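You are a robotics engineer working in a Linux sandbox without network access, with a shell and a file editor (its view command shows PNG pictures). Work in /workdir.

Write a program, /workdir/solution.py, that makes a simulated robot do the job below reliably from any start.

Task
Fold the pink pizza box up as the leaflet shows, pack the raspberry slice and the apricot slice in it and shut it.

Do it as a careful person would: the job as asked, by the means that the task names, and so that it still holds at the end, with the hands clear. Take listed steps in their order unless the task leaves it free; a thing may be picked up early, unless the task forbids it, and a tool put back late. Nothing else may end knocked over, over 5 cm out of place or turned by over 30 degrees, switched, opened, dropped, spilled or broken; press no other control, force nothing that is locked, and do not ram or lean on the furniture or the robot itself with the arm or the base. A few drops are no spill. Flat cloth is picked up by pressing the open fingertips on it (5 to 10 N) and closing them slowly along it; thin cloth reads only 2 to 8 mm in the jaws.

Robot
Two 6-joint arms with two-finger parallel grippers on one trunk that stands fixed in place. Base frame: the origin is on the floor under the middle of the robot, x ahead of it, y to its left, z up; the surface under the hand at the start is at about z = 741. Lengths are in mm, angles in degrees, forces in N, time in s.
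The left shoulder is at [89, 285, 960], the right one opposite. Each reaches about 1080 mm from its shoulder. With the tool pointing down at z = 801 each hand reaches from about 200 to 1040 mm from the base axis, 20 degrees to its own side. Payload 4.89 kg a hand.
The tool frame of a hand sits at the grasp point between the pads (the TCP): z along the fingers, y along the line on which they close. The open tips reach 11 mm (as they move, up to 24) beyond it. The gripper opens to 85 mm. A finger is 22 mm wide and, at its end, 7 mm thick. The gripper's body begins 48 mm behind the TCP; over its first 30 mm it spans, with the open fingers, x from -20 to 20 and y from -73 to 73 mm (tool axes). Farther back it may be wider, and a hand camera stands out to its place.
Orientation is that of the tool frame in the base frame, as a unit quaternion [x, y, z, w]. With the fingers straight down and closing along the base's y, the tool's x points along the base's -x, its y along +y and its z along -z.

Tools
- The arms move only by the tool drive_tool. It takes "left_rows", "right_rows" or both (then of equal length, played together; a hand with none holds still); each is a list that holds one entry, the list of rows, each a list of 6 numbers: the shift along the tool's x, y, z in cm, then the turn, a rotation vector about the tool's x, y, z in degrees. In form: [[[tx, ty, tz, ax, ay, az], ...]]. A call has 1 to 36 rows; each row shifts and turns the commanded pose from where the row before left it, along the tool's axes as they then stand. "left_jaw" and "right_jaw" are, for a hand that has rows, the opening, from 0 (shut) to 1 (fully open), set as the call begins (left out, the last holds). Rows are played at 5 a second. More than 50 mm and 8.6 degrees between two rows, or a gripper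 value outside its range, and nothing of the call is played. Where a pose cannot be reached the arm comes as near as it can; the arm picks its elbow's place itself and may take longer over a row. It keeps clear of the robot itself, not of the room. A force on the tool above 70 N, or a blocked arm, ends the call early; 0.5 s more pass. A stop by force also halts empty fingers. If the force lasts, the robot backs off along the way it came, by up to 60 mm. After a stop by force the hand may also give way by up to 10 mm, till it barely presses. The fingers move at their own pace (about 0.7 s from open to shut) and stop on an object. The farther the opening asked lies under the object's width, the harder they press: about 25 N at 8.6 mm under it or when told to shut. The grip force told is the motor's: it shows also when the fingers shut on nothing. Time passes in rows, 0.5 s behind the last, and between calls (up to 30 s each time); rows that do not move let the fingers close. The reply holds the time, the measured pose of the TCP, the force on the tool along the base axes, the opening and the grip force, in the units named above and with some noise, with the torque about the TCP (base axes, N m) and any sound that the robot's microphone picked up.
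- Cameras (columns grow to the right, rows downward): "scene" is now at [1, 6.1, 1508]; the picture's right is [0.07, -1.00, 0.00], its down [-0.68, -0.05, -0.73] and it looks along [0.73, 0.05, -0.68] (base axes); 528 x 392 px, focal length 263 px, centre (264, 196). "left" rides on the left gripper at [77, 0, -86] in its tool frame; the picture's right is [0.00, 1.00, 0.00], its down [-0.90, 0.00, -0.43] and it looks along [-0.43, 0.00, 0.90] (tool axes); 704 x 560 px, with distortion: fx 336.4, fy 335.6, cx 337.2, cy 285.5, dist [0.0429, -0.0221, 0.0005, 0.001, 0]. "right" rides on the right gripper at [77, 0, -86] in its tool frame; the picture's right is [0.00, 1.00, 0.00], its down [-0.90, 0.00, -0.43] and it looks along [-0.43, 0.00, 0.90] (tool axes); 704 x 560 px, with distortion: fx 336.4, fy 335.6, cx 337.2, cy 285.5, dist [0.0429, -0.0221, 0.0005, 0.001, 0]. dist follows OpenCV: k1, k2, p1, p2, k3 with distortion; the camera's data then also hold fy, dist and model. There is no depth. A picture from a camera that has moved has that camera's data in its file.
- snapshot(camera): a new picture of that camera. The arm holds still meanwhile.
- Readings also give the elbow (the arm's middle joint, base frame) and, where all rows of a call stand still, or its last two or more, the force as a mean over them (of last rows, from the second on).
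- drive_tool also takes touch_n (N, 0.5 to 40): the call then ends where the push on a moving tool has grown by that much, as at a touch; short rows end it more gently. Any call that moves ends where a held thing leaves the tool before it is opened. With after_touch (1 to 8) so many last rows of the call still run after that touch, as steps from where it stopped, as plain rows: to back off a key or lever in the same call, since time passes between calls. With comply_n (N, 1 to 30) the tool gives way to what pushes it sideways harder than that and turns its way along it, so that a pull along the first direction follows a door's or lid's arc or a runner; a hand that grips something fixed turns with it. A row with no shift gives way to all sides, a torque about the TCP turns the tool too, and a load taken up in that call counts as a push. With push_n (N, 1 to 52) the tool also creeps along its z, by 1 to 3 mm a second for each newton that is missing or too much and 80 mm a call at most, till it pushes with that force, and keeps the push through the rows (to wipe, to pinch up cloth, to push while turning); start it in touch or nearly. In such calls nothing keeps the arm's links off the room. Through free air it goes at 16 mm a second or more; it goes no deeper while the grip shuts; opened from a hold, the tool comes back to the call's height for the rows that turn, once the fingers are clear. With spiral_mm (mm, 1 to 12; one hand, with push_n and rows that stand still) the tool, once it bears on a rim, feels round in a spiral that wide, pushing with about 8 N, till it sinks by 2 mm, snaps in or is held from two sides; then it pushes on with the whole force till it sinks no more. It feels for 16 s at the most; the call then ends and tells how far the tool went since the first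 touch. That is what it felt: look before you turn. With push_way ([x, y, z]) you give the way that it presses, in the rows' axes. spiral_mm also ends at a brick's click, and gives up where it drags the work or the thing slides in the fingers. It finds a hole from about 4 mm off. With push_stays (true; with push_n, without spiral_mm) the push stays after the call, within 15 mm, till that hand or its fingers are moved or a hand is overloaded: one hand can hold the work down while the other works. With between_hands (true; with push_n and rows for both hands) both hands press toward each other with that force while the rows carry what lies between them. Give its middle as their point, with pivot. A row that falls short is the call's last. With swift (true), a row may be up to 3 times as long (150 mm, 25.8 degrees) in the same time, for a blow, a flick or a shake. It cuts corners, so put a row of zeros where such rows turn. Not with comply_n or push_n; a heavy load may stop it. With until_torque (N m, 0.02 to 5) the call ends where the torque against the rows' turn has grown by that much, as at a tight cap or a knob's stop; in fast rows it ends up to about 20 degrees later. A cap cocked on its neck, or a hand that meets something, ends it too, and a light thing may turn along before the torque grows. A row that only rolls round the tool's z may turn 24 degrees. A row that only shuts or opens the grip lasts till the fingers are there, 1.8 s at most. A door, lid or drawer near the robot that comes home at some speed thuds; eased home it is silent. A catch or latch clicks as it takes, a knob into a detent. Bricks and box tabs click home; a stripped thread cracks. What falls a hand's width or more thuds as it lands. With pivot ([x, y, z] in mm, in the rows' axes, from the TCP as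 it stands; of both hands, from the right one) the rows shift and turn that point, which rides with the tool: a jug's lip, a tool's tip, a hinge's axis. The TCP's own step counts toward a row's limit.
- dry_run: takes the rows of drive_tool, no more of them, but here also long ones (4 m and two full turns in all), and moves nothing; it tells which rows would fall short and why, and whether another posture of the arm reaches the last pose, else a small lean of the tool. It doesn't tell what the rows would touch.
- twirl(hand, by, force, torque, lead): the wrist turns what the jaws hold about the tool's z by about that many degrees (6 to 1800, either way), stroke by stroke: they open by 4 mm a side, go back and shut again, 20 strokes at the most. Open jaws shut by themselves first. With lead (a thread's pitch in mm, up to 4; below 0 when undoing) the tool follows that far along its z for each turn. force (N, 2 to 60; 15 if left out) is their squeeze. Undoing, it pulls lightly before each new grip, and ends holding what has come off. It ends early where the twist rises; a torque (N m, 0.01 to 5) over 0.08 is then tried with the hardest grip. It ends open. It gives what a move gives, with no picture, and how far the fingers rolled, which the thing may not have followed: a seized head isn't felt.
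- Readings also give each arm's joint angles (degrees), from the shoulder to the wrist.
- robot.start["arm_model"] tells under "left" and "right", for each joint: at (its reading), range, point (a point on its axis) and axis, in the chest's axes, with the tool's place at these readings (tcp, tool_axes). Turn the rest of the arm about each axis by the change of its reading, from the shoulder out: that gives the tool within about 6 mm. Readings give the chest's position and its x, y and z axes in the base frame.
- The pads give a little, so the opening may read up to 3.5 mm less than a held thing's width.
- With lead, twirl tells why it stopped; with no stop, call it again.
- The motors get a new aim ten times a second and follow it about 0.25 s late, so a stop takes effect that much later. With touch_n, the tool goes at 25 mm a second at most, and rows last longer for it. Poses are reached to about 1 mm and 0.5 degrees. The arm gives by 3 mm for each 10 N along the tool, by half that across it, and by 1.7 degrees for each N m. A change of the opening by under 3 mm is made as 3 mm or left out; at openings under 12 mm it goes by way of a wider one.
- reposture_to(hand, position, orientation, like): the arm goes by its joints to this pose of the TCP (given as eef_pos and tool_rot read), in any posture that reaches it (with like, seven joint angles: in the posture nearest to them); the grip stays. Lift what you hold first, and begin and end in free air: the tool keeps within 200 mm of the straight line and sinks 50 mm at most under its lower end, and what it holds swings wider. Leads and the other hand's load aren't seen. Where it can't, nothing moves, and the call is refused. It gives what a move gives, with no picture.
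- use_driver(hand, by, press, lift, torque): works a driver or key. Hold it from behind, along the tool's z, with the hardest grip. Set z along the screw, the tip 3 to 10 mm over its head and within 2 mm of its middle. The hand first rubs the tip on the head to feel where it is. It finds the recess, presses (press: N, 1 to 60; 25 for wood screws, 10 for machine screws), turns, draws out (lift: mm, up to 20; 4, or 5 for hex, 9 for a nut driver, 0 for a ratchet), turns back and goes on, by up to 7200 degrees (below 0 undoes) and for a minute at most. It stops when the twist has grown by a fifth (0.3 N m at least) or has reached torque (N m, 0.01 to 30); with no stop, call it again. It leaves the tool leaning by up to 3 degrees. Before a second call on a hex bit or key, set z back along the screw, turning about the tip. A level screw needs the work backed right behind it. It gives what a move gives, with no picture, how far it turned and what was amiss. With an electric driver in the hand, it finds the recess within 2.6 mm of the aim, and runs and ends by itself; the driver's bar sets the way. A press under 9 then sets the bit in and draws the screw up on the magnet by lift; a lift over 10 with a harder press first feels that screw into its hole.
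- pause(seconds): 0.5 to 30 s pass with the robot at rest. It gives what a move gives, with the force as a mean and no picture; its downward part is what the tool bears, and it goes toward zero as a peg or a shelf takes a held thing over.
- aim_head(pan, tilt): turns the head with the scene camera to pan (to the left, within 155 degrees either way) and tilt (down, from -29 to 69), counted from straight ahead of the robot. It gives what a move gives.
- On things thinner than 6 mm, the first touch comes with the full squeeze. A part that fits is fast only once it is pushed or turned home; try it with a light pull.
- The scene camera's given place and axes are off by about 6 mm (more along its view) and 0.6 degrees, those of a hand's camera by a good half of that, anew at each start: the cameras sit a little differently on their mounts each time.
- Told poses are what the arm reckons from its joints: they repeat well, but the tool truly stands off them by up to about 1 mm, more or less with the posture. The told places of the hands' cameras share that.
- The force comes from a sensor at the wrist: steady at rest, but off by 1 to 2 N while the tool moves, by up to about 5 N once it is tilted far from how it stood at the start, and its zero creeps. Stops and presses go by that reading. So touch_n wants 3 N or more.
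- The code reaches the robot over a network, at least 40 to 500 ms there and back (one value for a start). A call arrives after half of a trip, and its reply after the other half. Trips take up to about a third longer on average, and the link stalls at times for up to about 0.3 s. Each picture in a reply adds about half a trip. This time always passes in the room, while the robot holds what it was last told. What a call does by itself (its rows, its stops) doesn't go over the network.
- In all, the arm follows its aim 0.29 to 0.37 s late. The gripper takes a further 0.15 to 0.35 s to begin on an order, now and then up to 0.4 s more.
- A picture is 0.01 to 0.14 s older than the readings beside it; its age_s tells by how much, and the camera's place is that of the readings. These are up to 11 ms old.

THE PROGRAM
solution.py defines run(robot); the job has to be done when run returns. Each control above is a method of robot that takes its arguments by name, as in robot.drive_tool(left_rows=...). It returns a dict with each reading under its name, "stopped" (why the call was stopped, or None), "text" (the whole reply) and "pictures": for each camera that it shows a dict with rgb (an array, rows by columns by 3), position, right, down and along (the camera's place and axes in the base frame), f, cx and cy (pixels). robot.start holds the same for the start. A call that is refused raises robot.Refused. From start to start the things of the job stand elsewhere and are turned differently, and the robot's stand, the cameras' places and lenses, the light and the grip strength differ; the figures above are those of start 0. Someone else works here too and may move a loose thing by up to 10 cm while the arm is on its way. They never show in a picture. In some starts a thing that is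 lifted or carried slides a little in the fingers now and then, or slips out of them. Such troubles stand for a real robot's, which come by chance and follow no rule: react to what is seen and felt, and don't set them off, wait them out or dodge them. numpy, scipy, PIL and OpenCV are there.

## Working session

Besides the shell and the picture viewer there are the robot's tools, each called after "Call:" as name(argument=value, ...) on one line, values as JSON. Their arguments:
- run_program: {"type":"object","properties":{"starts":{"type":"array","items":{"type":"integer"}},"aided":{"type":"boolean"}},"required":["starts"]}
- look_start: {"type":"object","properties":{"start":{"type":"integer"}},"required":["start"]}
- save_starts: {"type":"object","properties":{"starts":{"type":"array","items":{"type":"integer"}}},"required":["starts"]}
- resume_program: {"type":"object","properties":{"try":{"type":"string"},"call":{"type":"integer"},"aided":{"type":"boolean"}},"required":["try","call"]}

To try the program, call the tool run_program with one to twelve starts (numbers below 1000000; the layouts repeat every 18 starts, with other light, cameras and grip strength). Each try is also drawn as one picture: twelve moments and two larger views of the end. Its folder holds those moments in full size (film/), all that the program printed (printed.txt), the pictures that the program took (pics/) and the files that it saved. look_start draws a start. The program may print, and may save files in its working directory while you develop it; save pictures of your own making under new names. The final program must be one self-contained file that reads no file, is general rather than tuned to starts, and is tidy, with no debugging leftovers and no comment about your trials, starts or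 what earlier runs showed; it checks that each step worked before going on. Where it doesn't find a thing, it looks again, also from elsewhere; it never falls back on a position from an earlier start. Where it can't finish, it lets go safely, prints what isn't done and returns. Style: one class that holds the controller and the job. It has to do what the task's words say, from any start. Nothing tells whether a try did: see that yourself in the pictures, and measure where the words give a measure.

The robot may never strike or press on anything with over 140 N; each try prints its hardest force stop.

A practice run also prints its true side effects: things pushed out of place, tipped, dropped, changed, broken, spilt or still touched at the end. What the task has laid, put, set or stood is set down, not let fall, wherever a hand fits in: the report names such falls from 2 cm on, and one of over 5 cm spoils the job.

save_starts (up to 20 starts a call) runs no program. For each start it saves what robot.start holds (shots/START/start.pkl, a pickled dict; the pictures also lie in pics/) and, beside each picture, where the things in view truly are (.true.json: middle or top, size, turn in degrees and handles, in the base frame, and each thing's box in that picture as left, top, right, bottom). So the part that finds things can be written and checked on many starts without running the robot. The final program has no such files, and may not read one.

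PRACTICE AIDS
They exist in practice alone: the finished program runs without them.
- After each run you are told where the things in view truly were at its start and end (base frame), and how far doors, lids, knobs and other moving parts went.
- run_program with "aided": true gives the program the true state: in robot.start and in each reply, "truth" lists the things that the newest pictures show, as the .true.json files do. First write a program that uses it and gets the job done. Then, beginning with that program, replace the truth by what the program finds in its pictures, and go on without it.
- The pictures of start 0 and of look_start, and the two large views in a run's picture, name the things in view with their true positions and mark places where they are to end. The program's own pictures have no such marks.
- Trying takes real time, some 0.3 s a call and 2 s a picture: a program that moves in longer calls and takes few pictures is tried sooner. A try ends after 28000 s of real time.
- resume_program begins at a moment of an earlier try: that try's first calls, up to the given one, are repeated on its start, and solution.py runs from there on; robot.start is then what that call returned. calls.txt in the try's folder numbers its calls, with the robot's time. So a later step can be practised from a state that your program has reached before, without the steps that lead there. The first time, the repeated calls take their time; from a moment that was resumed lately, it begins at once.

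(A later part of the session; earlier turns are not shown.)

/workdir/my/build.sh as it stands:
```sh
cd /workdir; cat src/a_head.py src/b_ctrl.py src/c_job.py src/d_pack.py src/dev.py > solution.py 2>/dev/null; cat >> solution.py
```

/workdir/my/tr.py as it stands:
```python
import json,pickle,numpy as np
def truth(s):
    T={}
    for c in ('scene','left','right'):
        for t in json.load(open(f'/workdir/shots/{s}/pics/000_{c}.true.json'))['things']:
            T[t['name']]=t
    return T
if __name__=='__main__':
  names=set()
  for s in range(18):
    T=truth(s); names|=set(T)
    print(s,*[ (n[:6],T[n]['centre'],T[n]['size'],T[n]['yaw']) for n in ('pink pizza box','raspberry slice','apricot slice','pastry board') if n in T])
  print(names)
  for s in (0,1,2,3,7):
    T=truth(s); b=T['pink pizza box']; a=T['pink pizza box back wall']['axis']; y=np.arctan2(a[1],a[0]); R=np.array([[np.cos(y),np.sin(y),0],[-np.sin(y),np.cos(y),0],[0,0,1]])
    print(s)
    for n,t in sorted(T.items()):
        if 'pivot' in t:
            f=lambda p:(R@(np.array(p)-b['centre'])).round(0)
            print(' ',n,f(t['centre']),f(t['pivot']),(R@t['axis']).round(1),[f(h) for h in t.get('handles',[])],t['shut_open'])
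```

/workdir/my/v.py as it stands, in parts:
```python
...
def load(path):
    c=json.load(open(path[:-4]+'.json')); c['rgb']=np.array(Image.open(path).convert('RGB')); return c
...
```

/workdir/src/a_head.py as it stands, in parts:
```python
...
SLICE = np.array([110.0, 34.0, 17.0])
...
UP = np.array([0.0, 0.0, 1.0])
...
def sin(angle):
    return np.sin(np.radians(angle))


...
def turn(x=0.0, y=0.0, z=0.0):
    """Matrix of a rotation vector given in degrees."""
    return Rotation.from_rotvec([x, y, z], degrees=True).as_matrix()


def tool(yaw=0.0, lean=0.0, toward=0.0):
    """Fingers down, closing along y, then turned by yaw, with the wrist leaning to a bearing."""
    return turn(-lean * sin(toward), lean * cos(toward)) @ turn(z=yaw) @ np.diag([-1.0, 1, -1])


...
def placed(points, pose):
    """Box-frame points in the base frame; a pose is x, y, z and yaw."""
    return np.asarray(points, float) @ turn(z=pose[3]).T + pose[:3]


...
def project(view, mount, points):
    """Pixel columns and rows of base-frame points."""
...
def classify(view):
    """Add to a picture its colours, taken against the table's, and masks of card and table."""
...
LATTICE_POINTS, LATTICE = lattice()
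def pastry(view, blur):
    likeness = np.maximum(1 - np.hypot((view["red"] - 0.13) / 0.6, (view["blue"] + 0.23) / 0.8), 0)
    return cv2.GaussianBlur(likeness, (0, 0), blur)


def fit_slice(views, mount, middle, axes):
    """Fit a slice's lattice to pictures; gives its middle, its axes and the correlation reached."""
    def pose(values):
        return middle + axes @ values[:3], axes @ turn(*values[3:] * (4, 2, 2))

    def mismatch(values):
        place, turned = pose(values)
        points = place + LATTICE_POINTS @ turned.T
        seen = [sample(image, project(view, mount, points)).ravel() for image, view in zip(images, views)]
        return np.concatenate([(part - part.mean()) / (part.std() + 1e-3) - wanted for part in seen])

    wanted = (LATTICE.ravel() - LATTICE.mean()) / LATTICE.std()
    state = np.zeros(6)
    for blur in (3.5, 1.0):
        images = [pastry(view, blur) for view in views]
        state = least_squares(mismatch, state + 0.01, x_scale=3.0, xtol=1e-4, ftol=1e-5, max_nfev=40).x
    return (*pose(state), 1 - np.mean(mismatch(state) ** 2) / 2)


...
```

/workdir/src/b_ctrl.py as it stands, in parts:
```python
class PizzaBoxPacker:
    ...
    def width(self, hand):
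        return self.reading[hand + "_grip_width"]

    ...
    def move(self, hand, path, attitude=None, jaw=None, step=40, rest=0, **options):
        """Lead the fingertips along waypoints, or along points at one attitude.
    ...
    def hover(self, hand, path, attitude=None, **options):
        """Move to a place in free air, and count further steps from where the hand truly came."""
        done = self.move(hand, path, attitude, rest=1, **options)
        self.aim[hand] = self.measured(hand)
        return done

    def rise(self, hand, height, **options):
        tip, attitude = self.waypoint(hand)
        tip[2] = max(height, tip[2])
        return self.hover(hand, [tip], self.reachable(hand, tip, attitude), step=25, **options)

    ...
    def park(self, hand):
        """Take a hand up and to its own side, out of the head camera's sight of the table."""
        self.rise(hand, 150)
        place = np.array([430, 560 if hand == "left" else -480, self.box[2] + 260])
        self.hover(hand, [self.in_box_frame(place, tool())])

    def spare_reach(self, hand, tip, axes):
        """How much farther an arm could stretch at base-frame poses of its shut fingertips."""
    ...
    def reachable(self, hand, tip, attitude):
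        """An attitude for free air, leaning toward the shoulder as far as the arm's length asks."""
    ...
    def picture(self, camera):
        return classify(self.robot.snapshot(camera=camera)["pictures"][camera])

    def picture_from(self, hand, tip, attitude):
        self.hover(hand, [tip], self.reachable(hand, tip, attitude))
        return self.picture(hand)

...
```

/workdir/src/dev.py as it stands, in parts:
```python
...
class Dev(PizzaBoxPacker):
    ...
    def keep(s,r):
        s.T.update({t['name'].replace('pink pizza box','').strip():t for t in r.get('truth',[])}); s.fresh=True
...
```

Call:
resume_program(try="033_start2", call=261, aided=true)

```text
start 2: the program ran to its end; ended at 622 s after 77 calls; force stops 0; side effects: bake gold is still touched; picture: runs/034_start2/film.png
truly, at the start (base frame, mm): pink pizza box middle [826.0, 133.0, 751.0], turned -17.0 degrees; raspberry slice middle [915.0, -62.0, 770.0], turned 135.0 degrees; pink pizza box inside top [826.0, 135.0, 752.0], turned -17.0 degrees; apricot slice middle [859.0, -180.0, 770.0], turned 12.0 degrees; pink pizza box left back ear middle [754.0, 246.0, 751.0], turned to 0.0 degrees (shut 90.0, open 0.0); pink pizza box left side middle [729.0, 162.0, 751.0], turned to 0.0 degrees (shut 90.0, open 0.0); pink pizza box left lid wing middle [788.0, 327.0, 751.0], turned to 0.0 degrees (shut 90.0, open 0.0); pink pizza box left front ear middle [703.0, 76.0, 751.0], turned to -0.0 degrees (shut 90.0, open 0.0); pink pizza box back wall middle [851.0, 218.0, 751.0], turned to -0.0 degrees (shut 90.0, open 0.0); pink pizza box lid middle [875.0, 298.0, 751.0], turned to 0.0 degrees (shut 90.0, open 0.0); pink pizza box front wall middle [800.0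, 48.0, 751.0], turned to -0.0 degrees (shut 90.0, open 0.0); pink pizza box wall top middle [794.0, 26.0, 751.0], turned to 0.0 degrees (shut 90.0, open 0.0); pastry board middle [852.0, -136.0, 755.0], turned -81.0 degrees; pink pizza box inner wall middle [787.0, 4.0, 751.0], turned to 0.0 degrees (shut 90.0, open 0.0); pink pizza box lid flap middle [897.0, 374.0, 751.0], turned to 0.0 degrees (shut 90.0, open 0.0); pink pizza box right back ear middle [947.0, 189.0, 751.0], turned to 0.0 degrees (shut 90.0, open 0.0)
truly, at the end (base frame, mm): pink pizza box middle [770.0, 174.0, 751.0], turned -10.0 degrees; raspberry slice middle [763.0, 203.0, 761.0], turned 170.0 degrees; pink pizza box inside top [771.0, 175.0, 752.0], turned -10.0 degrees; apricot slice middle [759.0, 143.0, 813.0], turned -10.0 degrees; pink pizza box wall top middle [759.0, 109.0, 790.0], turned to 82.6 degrees (shut 90.0, open 0.0); pink pizza box inner wall middle [760.0, 112.0, 771.0], turned to 96.3 degrees (shut 90.0, open 0.0); pink pizza box front wall middle [759.0, 105.0, 770.0], turned to 89.3 degrees (shut 90.0, open 0.0); pink pizza box left front ear middle [702.0, 119.0, 771.0], turned to 89.6 degrees (shut 90.0, open 0.0); pink pizza box right front ear middle [816.0, 99.0, 771.0], turned to 89.6 degrees (shut 90.0, open 0.0); pink pizza box left side middle [690.0, 188.0, 770.0], turned to 88.3 degrees (shut 90.0, open 0.0); pink pizza box right side middle [851.0, 160.0, 770.0], turned to 88.3 degrees (shut 90.0, open 0.0); pink pizza box left back ear middle [723.0, 251.0, 771.0], turned to 83.5 degrees (shut 90.0, open 0.0); pink pizza box right back ear middle [841.0, 231.0, 771.0], turned to 83.5 degrees (shut 90.0, open 0.0); pink pizza box back wall middle [785.0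, 256.0, 764.0], turned to 41.3 degrees (shut 90.0, open 0.0); pink pizza box lid middle [794.0, 309.0, 827.0], turned to 11.0 degrees (shut 90.0, open 0.0); pink pizza box left lid wing middle [716.0, 313.0, 838.0], turned to 90.0 degrees (shut 90.0, open 0.0)
truly, parts that move: pink pizza box left back ear turns from 90 (shut) to 0 (open) degrees: 0 at the start, -41.2 to 148.1 on the way, 83.5 at the end; pink pizza box left side turns from 90 (shut) to 0 (open) degrees: 0 at the start, 0 to 92.5 on the way, 88.3 at the end; pink pizza box left lid wing turns from 90 (shut) to 0 (open) degrees: 0 at the start, 0 to 90 on the way, 90 at the end; pink pizza box left front ear turns from 90 (shut) to 0 (open) degrees: -0 at the start, -41.1 to 142.1 on the way, 89.6 at the end; pink pizza box back wall turns from 90 (shut) to 0 (open) degrees: -0 at the start, -0.4 to 90.7 on the way, 41.3 at the end; pink pizza box lid turns from 90 (shut) to 0 (open) degrees: 0 at the start, -1.5 to 29.4 on the way, 11 at the end; pink pizza box front wall turns from 90 (shut) to 0 (open) degrees: -0 at the start, -0.1 to 90.6 on the way, 89.3 at the end; pink pizza box wall top turns from 90 (shut) to 0 (open) degrees: 0 at the start, 0 to 97.7 on the way, 82.6 at the end
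```

```bash
cd /workdir; cut -c1-190 runs/034_start2/log.txt | head -70
```

```text
== pack 502.5
511.5 v1 look right 0.98 [-1.6 -0.6 -0.2] [] | nS=88.3 fS=88.3 nB=83.6 fB=83.6 nF=89.6 fF=89.5 front=89.2 top=82.6 inner=96.3 back=41.9 lid=11.2 flap=44.8 nW=90 fW=92.3
511.5  slices  
514.6  slices [150 -337.9 17.1 22.1 -0.4 1.6] [186.2 -210.4 17 144 1.3 0.66]  
514.6  choice right 15  
521.4  close 0.9 [-2.7 -0.1 3.2] [183.4 -210.5 20.2] [-35.3 0.23 1.7]  
525.1  down [-0.8 0.77 0.6]  
527.2  grip 39 39.8 0.2 [-0.6 0.1 0.8]  
529.2  grip 35.5 35.5 0 [-0.8 -0 0.6]  
531.1  grip 32 32 0.2 [-1 0.24 1.1]  
533.1  grip 29 29.6 1.3 [-1.1 -0.1 0.3]  
537.8 v5 look right 1 [0.44 0.29 0.04] []  
537.8  held 0.74 [12.7 -119.7 49.7] [-0.2 -6.2 -1.4] 0.9  
543.4  put [-1.1 0.52 0.1] 1.9  
548.9 v6 look right 0.99 [-0.2 -0.4 -0] []  
548.9  slices [-11.2 26.5 6.4 179.6 2.2 16.3]  
551.7  slices [150.7 -338 16.5 22.8 -1.5 1.7]  
551.7  choice right 0  
558.2  close 0.45 [-2.6 1.5 2.1] [148.1 -336.5 18.6] [22 -0.3 2.3]  
565.3 v10 look right 0.98 [-0.3 0.01 -0] []  
565.3  slices [-11.2 26.4 6.4 179.7 2.2 16.1]  
568.2  slices [140.9 -258.4 18.2 23.5 -0 0.81]  
568.2  choice right 0  
574.9  close 0.92 [-1.8 0.37 2.3] [139.1 -258 20.4] [23.4 0.82 2.1]  
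578.6  down [-1.2 0.31 1]  
580.8  grip 39 39.4 0 [-0.8 0.06 0.7]  
582.7  grip 35.5 35.1 0.1 [-1.1 0.22 0.3]  
584.7  grip 32 31.6 2.2 [-0.8 0.28 1.5]  
589.2 v14 look right 0.76 [0.18 -0.1 -0] []  
589.2  held 0.84 [4.5 -119.5 52.6] [-0 -4.3 -3.4] 2.1  
594.4  put [-0.8 0.47 -0.2] 2.7  
599.7 v15 look right 1 [-0 -1 0.06] []  
599.7  slices [-2.5 -25.9 4.1 -179.6 2.5 -7] [-11.1 26.6 6.2 179.6 2.4 16.4]  
599.7  choice right 0  
605.7  close 0.86 [-1.3 -0.6 5.3] [-3.7 -26.5 9.5] [0.26 -0.1 -0.4]  
609.4  down [-0.8 0.77 0.5]  
611.8  grip 39 39.4 0.1 [-1 0.64 0.4]  
613.7  grip 35.5 35.1 0 [-1.2 0.5 0.5]  
615.7  grip 32 31.2 3.3 [-1.1 -0.4 1]  
619.4 v18 look right 0.93 [-0.3 -1.6 -0.4] []  
619.4  held 0.81 [4.1 -117.3 54.4] [0.47 -4.3 1.8] 2.5  
FAILED RuntimeError('the right arm was held up (a pose is out of reach)') 
```

```bash
cd /workdir && python3 - <<'E'
import sys; sys.path.insert(0,'my')
from tr import *; from PIL import Image
print([(truth(s)['raspberry slice']['size'][:2],truth(s).get('apricot slice',{}).get('size')) for s in (2,3,4)])
exec(open('src/a_head.py').read()); ims=[];ims2=[]
for n in (4,5,6,14):
    d=pickle.load(open(f'runs/034_start2/v{n:03d}_right.pkl','rb')); v=classify(d['view']); t=d['truth']['raspberry slice' if n<10 else 'apricot slice']; print(t)
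    px=project(v,d['mount'],np.array(t['centre'])).astype(int); r=(slice(max(0,px[1]-190),max(0,px[1]-190)+340),slice(px[0]-85,px[0]+85))
    o=v['rgb'].copy(); P=project(v,d['mount'],LATTICE_POINTS@turn(z=t['yaw']).T+t['centre']).round().astype(int)
    g=np.dstack([(255*pastry(v,1)).astype(np.uint8)]*3)
    for p in P[LATTICE<.3]: g[p[1],p[0]]=(255,0,0)
    ims.append(np.vstack([o[r],g[r]]))
Image.fromarray(np.hstack(ims)).resize((1100,1100)).save('my/a.png')
E
```

```text
[([110.0, 34.0], [110.0, 34.0, 17.0]), ([110.0, 34.0], [110.0, 34.0, 17.0]), ([110.0, 34.0], [110.0, 34.0, 17.0])]
{'name': 'raspberry slice', 'centre': [915.0, -62.0, 770.0], 'size': [110.0, 34.0, 17.0], 'yaw': 135.0, 'tilt': 0, 'foot_top_z': [761.0, 778.0]}
{'name': 'raspberry slice', 'centre': [751.0, 59.0, 808.0], 'size': [110.0, 34.0, 17.0], 'yaw': 170.0, 'tilt': 1, 'foot_top_z': [799.0, 817.0]}
{'name': 'raspberry slice', 'centre': [763.0, 206.0, 761.0], 'size': [110.0, 34.0, 17.0], 'yaw': 171.0, 'tilt': 0, 'foot_top_z': [752.0, 769.0]}
{'name': 'apricot slice', 'centre': [751.0, 59.0, 807.0], 'size': [110.0, 34.0, 17.0], 'yaw': -10.0, 'tilt': 2, 'foot_top_z': [797.0, 816.0]}
```

View /workdir/my/a.png

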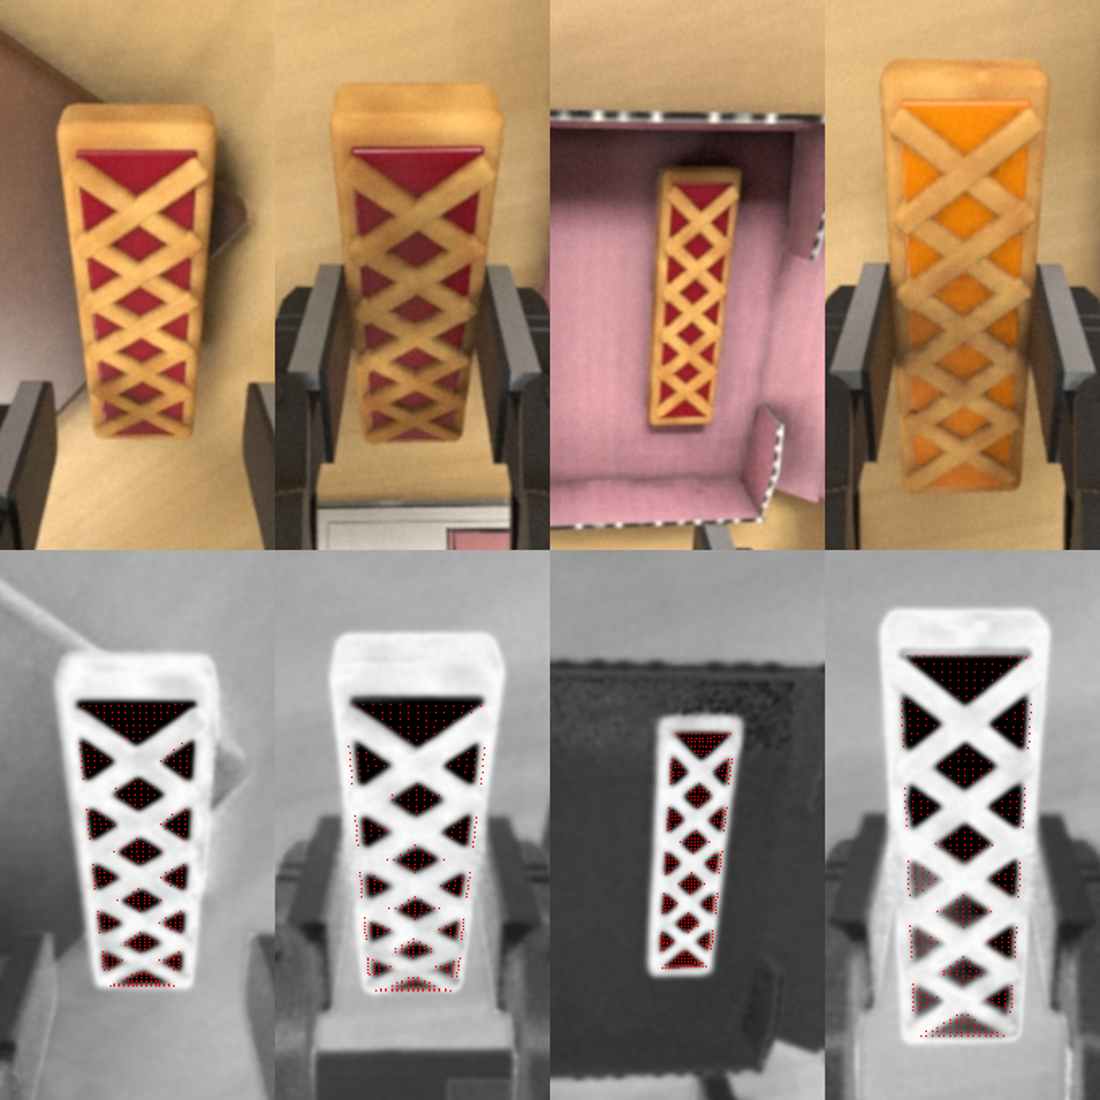

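```bash
cd /workdir && python3 - <<'E'
import pickle
p='src/a_head.py'; s=open(p).read()
s=s.replace('def fit_slice(views, mount, middle, axes):','def fit_slice(views, mount, middle, axes, width=SLICE[1]):').replace('points = place + LATTICE_POINTS @ turned.T','points = place + LATTICE_POINTS * (1, width / SLICE[1], 1) @ turned.T')
open(p,'w').write(s)
exec(s); np.set_printoptions(suppress=True,precision=1)
for n,k in ((2,'r'),(3,'r'),(4,'r'),(5,'r'),(6,'r'),(16,'r'),(17,'r'),(13,'a'),(14,'a'),(15,'a'),(17,'a')):
    d=pickle.load(open(f'runs/034_start2/v{n:03d}_right.pkl','rb')); v=classify(d['view']); t=d['truth']['raspberry slice' if k=='r' else 'apricot slice']
    R=[(*fit_slice([v],d['mount'],np.array(t['centre']),turn(z=t['yaw']),w),w) for w in np.arange(28,36,.5)]; c,A,q,w=max(R,key=lambda r:r[2])
    print(n,k,w,round(q,2),c-t['centre'],Rotation.from_matrix(A).as_euler('ZYX',degrees=True))
E
```

```text
2 r 30.0 0.67 [-4.6 -0.3  5. ] [137.4  -2.8  -5.9]
3 r 32.5 0.93 [0.2 0.7 0.8] [134.6  -1.5  -0.4]
4 r 32.0 0.91 [-0.6  1.9  2.1] [134.8  -1.7  -0.3]
5 r 28.0 0.85 [-1.7  0.2  1.6] [170.1  -0.5   1.2]
6 r 29.5 0.9 [-0.  -0.6 -0.3] [171.2  -2.4   1. ]
16 r 29.5 0.92 [-0.1 -0.1 -0.5] [171.   -1.9   1. ]
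17 r 30.5 0.73 [ 0.8  0.1 -1.3] [170.4   0.4   3.3]
13 a 32.5 0.94 [-0.5  0.5  0.8] [13.6  1.6  0.3]
14 a 30.0 0.91 [ 0.1 -0.2 -0. ] [-9.6  0.  -1.8]
15 a 32.5 0.93 [ 1.6 -0.1 -3.5] [-9.4  0.5  0.8]
17 a 32.0 0.92 [ 0.7  0.2 -0. ] [-9.3  1.4 -0.2]
```

```bash
cd /workdir
sh my/build.sh <<'E'
def run(robot):
    s=Dev(robot); s.park('left'); s.park('right'); s.picture('scene'); T=dict(s.T); z=T['']['foot_top_z'][0]; h='right'
    for n,l0 in (('raspberry slice',0),('apricot slice',15)):
        t=T[n]; s.box=np.array([*t['centre'][:2],z,(t['yaw']-10+90)%180-80])
        for lean in range(l0,31,5):
            R=tool(0,lean,180)
            if s.spare_reach(h,placed((0,0,60),s.box),turn(z=s.box[3])@R)>8: break
        tip=np.array([0,0,15+11*sin(lean)]); print(n,lean)
        def seen():
            v=s.picture_from(h,tip+(10,0,45),R); t=s.T[n]
            Q=[(fit_slice([v],np.zeros(6),np.array(t['centre']),turn(z=t['yaw']),w)[2],w) for w in np.arange(29,35,.5)]
            c=np.polyfit([w for q,w in sorted(Q)[-5:]],[q for q,w in sorted(Q)[-5:]],2); return round(-c[1]/2/c[0],1)
        s.hover(h,[(0,0,110)],s.reachable(h,(0,0,110),R),jaw=46); print('width',seen())
        for ask in (33.8,33.2,32.6,32,31.4):
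            s.hover(h,[tip],R,step=10); s.move(h,[tip],R,jaw=ask+3.5,rest=5); s.move(h,[tip],R,jaw=ask,rest=5); a=(s.width(h),s.reading[h+'_gripper_force'])
            s.move(h,[tip+8*UP],R,step=4,rest=25); b=(s.width(h),s.reading[h+'_gripper_force']); s.keep(robot.snapshot(camera=h)); up=s.T[n]['centre'][2]-z-20.5
            s.move(h,[tip],R,step=4,rest=1); s.move(h,[tip],R,jaw=44,rest=5); s.rise(h,50)
            print(ask,a,b,'up',up,s.T[n]['tilt'],'width',seen())
E
```

```text
(no output)
```

Call:
run_program(starts=[2,19,8], aided=true)

```text
start 2: the program ran to its end; ended at 211 s after 111 calls; force stops 0; side effects: none; picture: runs/035_start2/film.png
truly, at the start (base frame, mm): pink pizza box middle [826.0, 133.0, 751.0], turned -17.0 degrees; raspberry slice middle [915.0, -62.0, 770.0], turned 135.0 degrees; pink pizza box inside top [826.0, 135.0, 752.0], turned -17.0 degrees; apricot slice middle [859.0, -180.0, 770.0], turned 12.0 degrees; pink pizza box left back ear middle [754.0, 246.0, 751.0], turned to 0.0 degrees (shut 90.0, open 0.0); pink pizza box left side middle [729.0, 162.0, 751.0], turned to 0.0 degrees (shut 90.0, open 0.0); pink pizza box left lid wing middle [788.0, 327.0, 751.0], turned to 0.0 degrees (shut 90.0, open 0.0); pink pizza box left front ear middle [703.0, 76.0, 751.0], turned to -0.0 degrees (shut 90.0, open 0.0); pink pizza box back wall middle [851.0, 218.0, 751.0], turned to -0.0 degrees (shut 90.0, open 0.0); pink pizza box lid middle [875.0, 298.0, 751.0], turned to 0.0 degrees (shut 90.0, open 0.0); pink pizza box front wall middle [800.0, 48.0, 751.0], turned to -0.0 degrees (shut 90.0, open 0.0); pink pizza box wall top middle [794.0, 26.0, 751.0], turned to 0.0 degrees (shut 90.0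, open 0.0); pastry board middle [852.0, -136.0, 755.0], turned -81.0 degrees; pink pizza box inner wall middle [787.0, 4.0, 751.0], turned to 0.0 degrees (shut 90.0, open 0.0); pink pizza box lid flap middle [897.0, 374.0, 751.0], turned to 0.0 degrees (shut 90.0, open 0.0); pink pizza box right back ear middle [947.0, 189.0, 751.0], turned to 0.0 degrees (shut 90.0, open 0.0)
truly, at the end (base frame, mm): pink pizza box middle [826.0, 133.0, 751.0], turned -17.0 degrees; raspberry slice middle [915.0, -61.0, 770.0], turned 136.0 degrees; pink pizza box inside top [826.0, 135.0, 752.0], turned -17.0 degrees; apricot slice middle [859.0, -180.0, 770.0], turned 12.0 degrees; pastry board middle [852.0, -136.0, 755.0], turned -81.0 degrees; pink pizza box inner wall middle [787.0, 4.0, 751.0], turned to 0.0 degrees (shut 90.0, open 0.0); pink pizza box right front ear middle [897.0, 18.0, 751.0], turned to -0.0 degrees (shut 90.0, open 0.0); pink pizza box wall top middle [794.0, 26.0, 751.0], turned to 0.0 degrees (shut 90.0, open 0.0); pink pizza box front wall middle [800.0, 48.0, 751.0], turned to -0.0 degrees (shut 90.0, open 0.0); pink pizza box right side middle [923.0, 104.0, 751.0], turned to 0.0 degrees (shut 90.0, open 0.0); pink pizza box left front ear middle [703.0, 76.0, 751.0], turned to -0.0 degrees (shut 90.0, open 0.0); pink pizza box left side middle [729.0, 162.0, 751.0], turned to 0.0 degrees (shut 90.0, open 0.0); pink pizza box right back ear middle [947.0, 189.0, 751.0], turned to 0.0 degrees (shut 90.0, open 0.0); pink pizza box back wall middle [851.0, 218.0, 751.0], turned to -0.0 degrees (shut 90.0, open 0.0); box leaflet middle [1121.0, 152.0, 882.0], turned -98.0 degrees; pink pizza box left back ear middle [754.0, 246.0, 751.0], turned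 to 0.0 degrees (shut 90.0, open 0.0)
truly, parts that move: pink pizza box left back ear turns from 90 (shut) to 0 (open) degrees: 0 at the start, 0 to 0 on the way, 0 at the end; pink pizza box left side turns from 90 (shut) to 0 (open) degrees: 0 at the start, 0 to 0 on the way, 0 at the end; pink pizza box left lid wing turns from 90 (shut) to 0 (open) degrees: 0 at the start, 0 to 0 on the way, 0 at the end; pink pizza box left front ear turns from 90 (shut) to 0 (open) degrees: -0 at the start, -0 to -0 on the way, -0 at the end; pink pizza box back wall turns from 90 (shut) to 0 (open) degrees: -0 at the start, -0 to -0 on the way, -0 at the end; pink pizza box lid turns from 90 (shut) to 0 (open) degrees: 0 at the start, 0 to 0 on the way, 0 at the end; pink pizza box front wall turns from 90 (shut) to 0 (open) degrees: -0 at the start, -0 to -0 on the way, -0 at the end; pink pizza box wall top turns from 90 (shut) to 0 (open) degrees: 0 at the start, 0 to 0 on the way, 0 at the end

start 19: the program ran to its end; ended at 242 s after 111 calls; force stops 0; side effects: none; picture: runs/035_start19/film.png
truly, at the start (base frame, mm): pink pizza box middle [782.0, 186.0, 737.0], turned 5.0 degrees; raspberry slice middle [850.0, -71.0, 756.0], turned 172.0 degrees; pink pizza box inside top [782.0, 187.0, 739.0], turned 5.0 degrees; apricot slice middle [812.0, -152.0, 756.0], turned 9.0 degrees; pink pizza box left back ear middle [674.0, 265.0, 737.0], turned to 0.0 degrees (shut 90.0, open 0.0); pink pizza box left lid wing middle [676.0, 352.0, 737.0], turned to 0.0 degrees (shut 90.0, open 0.0); pink pizza box back wall middle [774.0, 274.0, 737.0], turned to -0.0 degrees (shut 90.0, open 0.0); pink pizza box lid middle [767.0, 357.0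, 737.0], turned to 0.0 degrees (shut 90.0, open 0.0); pink pizza box left side middle [681.0, 177.0, 737.0], turned to 0.0 degrees (shut 90.0, open 0.0); pink pizza box lid flap middle [761.0, 436.0, 737.0], turned to 0.0 degrees (shut 90.0, open 0.0); pink pizza box right lid wing middle [858.0, 368.0, 737.0], turned to 0.0 degrees (shut 90.0, open 0.0); pink pizza box right back ear middle [875.0, 282.0, 737.0], turned to 0.0 degrees (shut 90.0, open 0.0); pastry board middle [807.0, -107.0, 742.0], turned -84.0 degrees; pink pizza box left front ear middle [689.0, 87.0, 737.0], turned to -0.0 degrees (shut 90.0, open 0.0); pink pizza box right side middle [883.0, 194.0, 737.0], turned to 0.0 degrees (shut 90.0, open 0.0); pink pizza box front wall middle [790.0, 97.0, 737.0], turned to -0.0 degrees (shut 90.0, open 0.0)
truly, at the end (base frame, mm): pink pizza box middle [782.0, 186.0, 737.0], turned 5.0 degrees; raspberry slice middle [850.0, -71.0, 756.0], turned 172.0 degrees; pink pizza box inside top [782.0, 187.0, 739.0], turned 5.0 degrees; apricot slice middle [812.0, -152.0, 756.0], turned 9.0 degrees; pastry board middle [807.0, -107.0, 742.0], turned -84.0 degrees; pink pizza box inner wall middle [793.0, 52.0, 737.0], turned to 0.0 degrees (shut 90.0, open 0.0); pink pizza box wall top middle [792.0, 74.0, 737.0], turned to 0.0 degrees (shut 90.0, open 0.0); pink pizza box front wall middle [790.0, 97.0, 737.0], turned to -0.0 degrees (shut 90.0, open 0.0); pink pizza box right front ear middle [890.0, 105.0, 737.0], turned to -0.0 degrees (shut 90.0, open 0.0); pink pizza box left front ear middle [689.0, 87.0, 737.0], turned to -0.0 degrees (shut 90.0, open 0.0); pink pizza box right side middle [883.0, 194.0, 737.0], turned to 0.0 degrees (shut 90.0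, open 0.0); pink pizza box left side middle [681.0, 177.0, 737.0], turned to 0.0 degrees (shut 90.0, open 0.0); pink pizza box left lid wing middle [676.0, 352.0, 737.0], turned to 0.0 degrees (shut 90.0, open 0.0); pink pizza box back wall middle [774.0, 274.0, 737.0], turned to -0.0 degrees (shut 90.0, open 0.0); pink pizza box right back ear middle [875.0, 282.0, 737.0], turned to 0.0 degrees (shut 90.0, open 0.0); pink pizza box lid flap middle [761.0, 436.0, 737.0], turned to 0.0 degrees (shut 90.0, open 0.0)
truly, parts that move: pink pizza box left back ear turns from 90 (shut) to 0 (open) degrees: 0 at the start, 0 to 0 on the way, 0 at the end; pink pizza box left lid wing turns from 90 (shut) to 0 (open) degrees: 0 at the start, 0 to 0 on the way, 0 at the end; pink pizza box back wall turns from 90 (shut) to 0 (open) degrees: -0 at the start, -0 to -0 on the way, -0 at the end; pink pizza box lid turns from 90 (shut) to 0 (open) degrees: 0 at the start, 0 to 0 on the way, 0 at the end; pink pizza box left side turns from 90 (shut) to 0 (open) degrees: 0 at the start, 0 to 0 on the way, 0 at the end; pink pizza box lid flap turns from 90 (shut) to 0 (open) degrees: 0 at the start, 0 to 0 on the way, 0 at the end; pink pizza box right lid wing turns from 90 (shut) to 0 (open) degrees: 0 at the start, 0 to 0 on the way, 0 at the end; pink pizza box right back ear turns from 90 (shut) to 0 (open) degrees: 0 at the start, 0 to 0 on the way, 0 at the end

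start 8: the program ran to its end; ended at 213 s after 111 calls; force stops 0; side effects: none; picture: runs/035_start8/film.png
truly, at the start (base frame, mm): pink pizza box middle [793.0, 204.0, 732.0], turned 16.0 degrees; raspberry slice middle [714.0, -50.0, 751.0], turned -134.0 degrees; pink pizza box inside top [792.0, 206.0, 733.0], turned 16.0 degrees; apricot slice middle [801.0, -128.0, 751.0], turned 6.0 degrees; pink pizza box left lid wing middle [658.0, 348.0, 732.0], turned to 0.0 degrees (shut 90.0, open 0.0); pink pizza box left back ear middle [672.0, 262.0, 732.0], turned to 0.0 degrees (shut 90.0, open 0.0); pink pizza box lid middle [747.0, 370.0, 732.0], turned to 0.0 degrees (shut 90.0, open 0.0); pink pizza box back wall middle [769.0, 290.0, 732.0], turned to -0.0 degrees (shut 90.0, open 0.0); pink pizza box left side middle [695.0, 177.0, 732.0], turned to 0.0 degrees (shut 90.0, open 0.0); pink pizza box lid flap middle [726.0, 446.0, 732.0], turned to 0.0 degrees (shut 90.0, open 0.0); pink pizza box right lid wing middle [834.0, 397.0, 732.0], turned to 0.0 degrees (shut 90.0, open 0.0); pink pizza box right back ear middle [866.0, 316.0, 732.0], turned to 0.0 degrees (shut 90.0, open 0.0); pink pizza box left front ear middle [720.0, 90.0, 732.0], turned to -0.0 degrees (shut 90.0, open 0.0); pink pizza box right side middle [890.0, 231.0, 732.0], turned to 0.0 degrees (shut 90.0, open 0.0); pink pizza box front wall middle [817.0, 119.0, 732.0], turned to -0.0 degrees (shut 90.0, open 0.0); pink pizza box wall top middle [823.0, 97.0, 732.0], turned to 0.0 degrees (shut 90.0, open 0.0)
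truly, at the end (base frame, mm): pink pizza box middle [793.0, 204.0, 732.0], turned 16.0 degrees; raspberry slice middle [715.0, -50.0, 751.0], turned -134.0 degrees; pink pizza box inside top [792.0, 206.0, 733.0], turned 16.0 degrees; apricot slice middle [801.0, -128.0, 751.0], turned 6.0 degrees; pastry board middle [799.0, -83.0, 736.0], turned -87.0 degrees; pink pizza box inner wall middle [829.0, 75.0, 732.0], turned to 0.0 degrees (shut 90.0, open 0.0); pink pizza box wall top middle [823.0, 97.0, 732.0], turned to 0.0 degrees (shut 90.0, open 0.0); pink pizza box left front ear middle [720.0, 90.0, 732.0], turned to -0.0 degrees (shut 90.0, open 0.0); pink pizza box front wall middle [817.0, 119.0, 732.0], turned to -0.0 degrees (shut 90.0, open 0.0); pink pizza box right front ear middle [914.0, 145.0, 732.0], turned to -0.0 degrees (shut 90.0, open 0.0); pink pizza box left side middle [695.0, 177.0, 732.0], turned to 0.0 degrees (shut 90.0, open 0.0); pink pizza box right side middle [890.0, 231.0, 732.0], turned to 0.0 degrees (shut 90.0, open 0.0); box leaflet middle [1060.0, 187.0, 863.0], turned -99.0 degrees; pink pizza box left lid wing middle [658.0, 348.0, 732.0], turned to 0.0 degrees (shut 90.0, open 0.0); pink pizza box left back ear middle [672.0, 262.0, 732.0], turned to 0.0 degrees (shut 90.0, open 0.0); pink pizza box lid flap middle [726.0, 446.0, 732.0], turned to 0.0 degrees (shut 90.0, open 0.0)
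truly, parts that move: pink pizza box left lid wing turns from 90 (shut) to 0 (open) degrees: 0 at the start, 0 to 0 on the way, 0 at the end; pink pizza box left back ear turns from 90 (shut) to 0 (open) degrees: 0 at the start, 0 to 0 on the way, 0 at the end; pink pizza box lid turns from 90 (shut) to 0 (open) degrees: 0 at the start, 0 to 0 on the way, 0 at the end; pink pizza box back wall turns from 90 (shut) to 0 (open) degrees: -0 at the start, -0 to -0 on the way, -0 at the end; pink pizza box left side turns from 90 (shut) to 0 (open) degrees: 0 at the start, 0 to 0 on the way, 0 at the end; pink pizza box lid flap turns from 90 (shut) to 0 (open) degrees: 0 at the start, 0 to 0 on the way, 0 at the end; pink pizza box right lid wing turns from 90 (shut) to 0 (open) degrees: 0 at the start, 0 to 0 on the way, 0 at the end; pink pizza box right back ear turns from 90 (shut) to 0 (open) degrees: 0 at the start, 0 to 0 on the way, 0 at the end
```

```bash
cd /workdir; cat runs/035_start*/log.txt | cut -c1-120 | head -50
```

```text
raspberry slice 0
width 33.0
33.8 (34.5, 0.1) (34.5, 0.1) up -0.5 0 width 33.0
33.2 (33.5, 0.5) (33.5, 0.9) up 4.5 0 width 33.0
32.6 (32.8, 1.1) (32.8, 1.0) up 7.5 0 width 33.0
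32 (32.5, 1.2) (32.5, 1.1) up 7.5 0 width 33.0
31.4 (32.0, 1.6) (32.0, 1.9) up 7.5 0 width 33.0
apricot slice 15
width 32.3
33.8 (34.0, 0.0) (34.0, 0.3) up 7.5 0 width 32.5
33.2 (33.2, 1.0) (33.2, 0.3) up 6.5 0 width 32.4
32.6 (31.5, 1.8) (31.5, 1.8) up 7.5 0 width 32.4
32 (31.5, 2.3) (31.5, 1.4) up 7.5 0 width 32.4
31.4 (32.0, 1.6) (32.0, 2.3) up 7.5 0 width 32.3
raspberry slice 10
width 32.6
33.8 (34.3, 0.0) (34.3, 0.1) up 0.5 0 width 32.5
33.2 (33.1, 0.4) (33.5, 0.9) up 5.5 0 width 32.5
32.6 (32.8, 1.0) (32.8, 1.2) up 7.5 0 width 32.4
32 (32.0, 0.9) (32.0, 1.0) up 7.5 0 width 32.5
31.4 (31.6, 1.7) (31.6, 2.0) up 7.5 0 width 32.5
apricot slice 15
width 32.2
33.8 (33.5, 0.4) (33.9, 0.4) up 8.5 0 width 32.2
33.2 (33.9, 0.6) (33.9, 0.7) up 7.5 0 width 32.2
32.6 (31.2, 2.1) (31.2, 1.4) up 8.5 0 width 32.1
32 (31.2, 2.2) (31.2, 1.9) up 7.5 0 width 32.2
31.4 (31.6, 1.4) (31.6, 1.3) up 7.5 0 width 32.2
raspberry slice 0
width 33.1
33.8 (33.9, 0.1) (34.6, 0.1) up 0.5 0 width 33.0
33.2 (33.6, 1.4) (33.6, 0.6) up 6.5 0 width 33.1
32.6 (32.6, 1.3) (32.6, 1.2) up 8.5 0 width 33.1
32 (32.0, 1.4) (32.0, 1.3) up 8.5 0 width 33.1
31.4 (31.7, 1.8) (31.7, 1.4) up 7.5 0 width 33.1
apricot slice 15
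width 32.3
33.8 (33.6, 0.3) (33.9, 1.0) up 7.5 0 width 32.4
33.2 (33.9, 0.4) (33.9, 0.8) up 8.5 0 width 32.3
32.6 (33.6, 0.1) (33.6, 0.1) up 0.5 0 width 30.9
32 (32.0, 0.4) (31.7, 0.9) up 6.5 0 width 30.8
31.4 (32.0, 1.2) (32.0, 1.4) up 8.5 0 width 30.8
```

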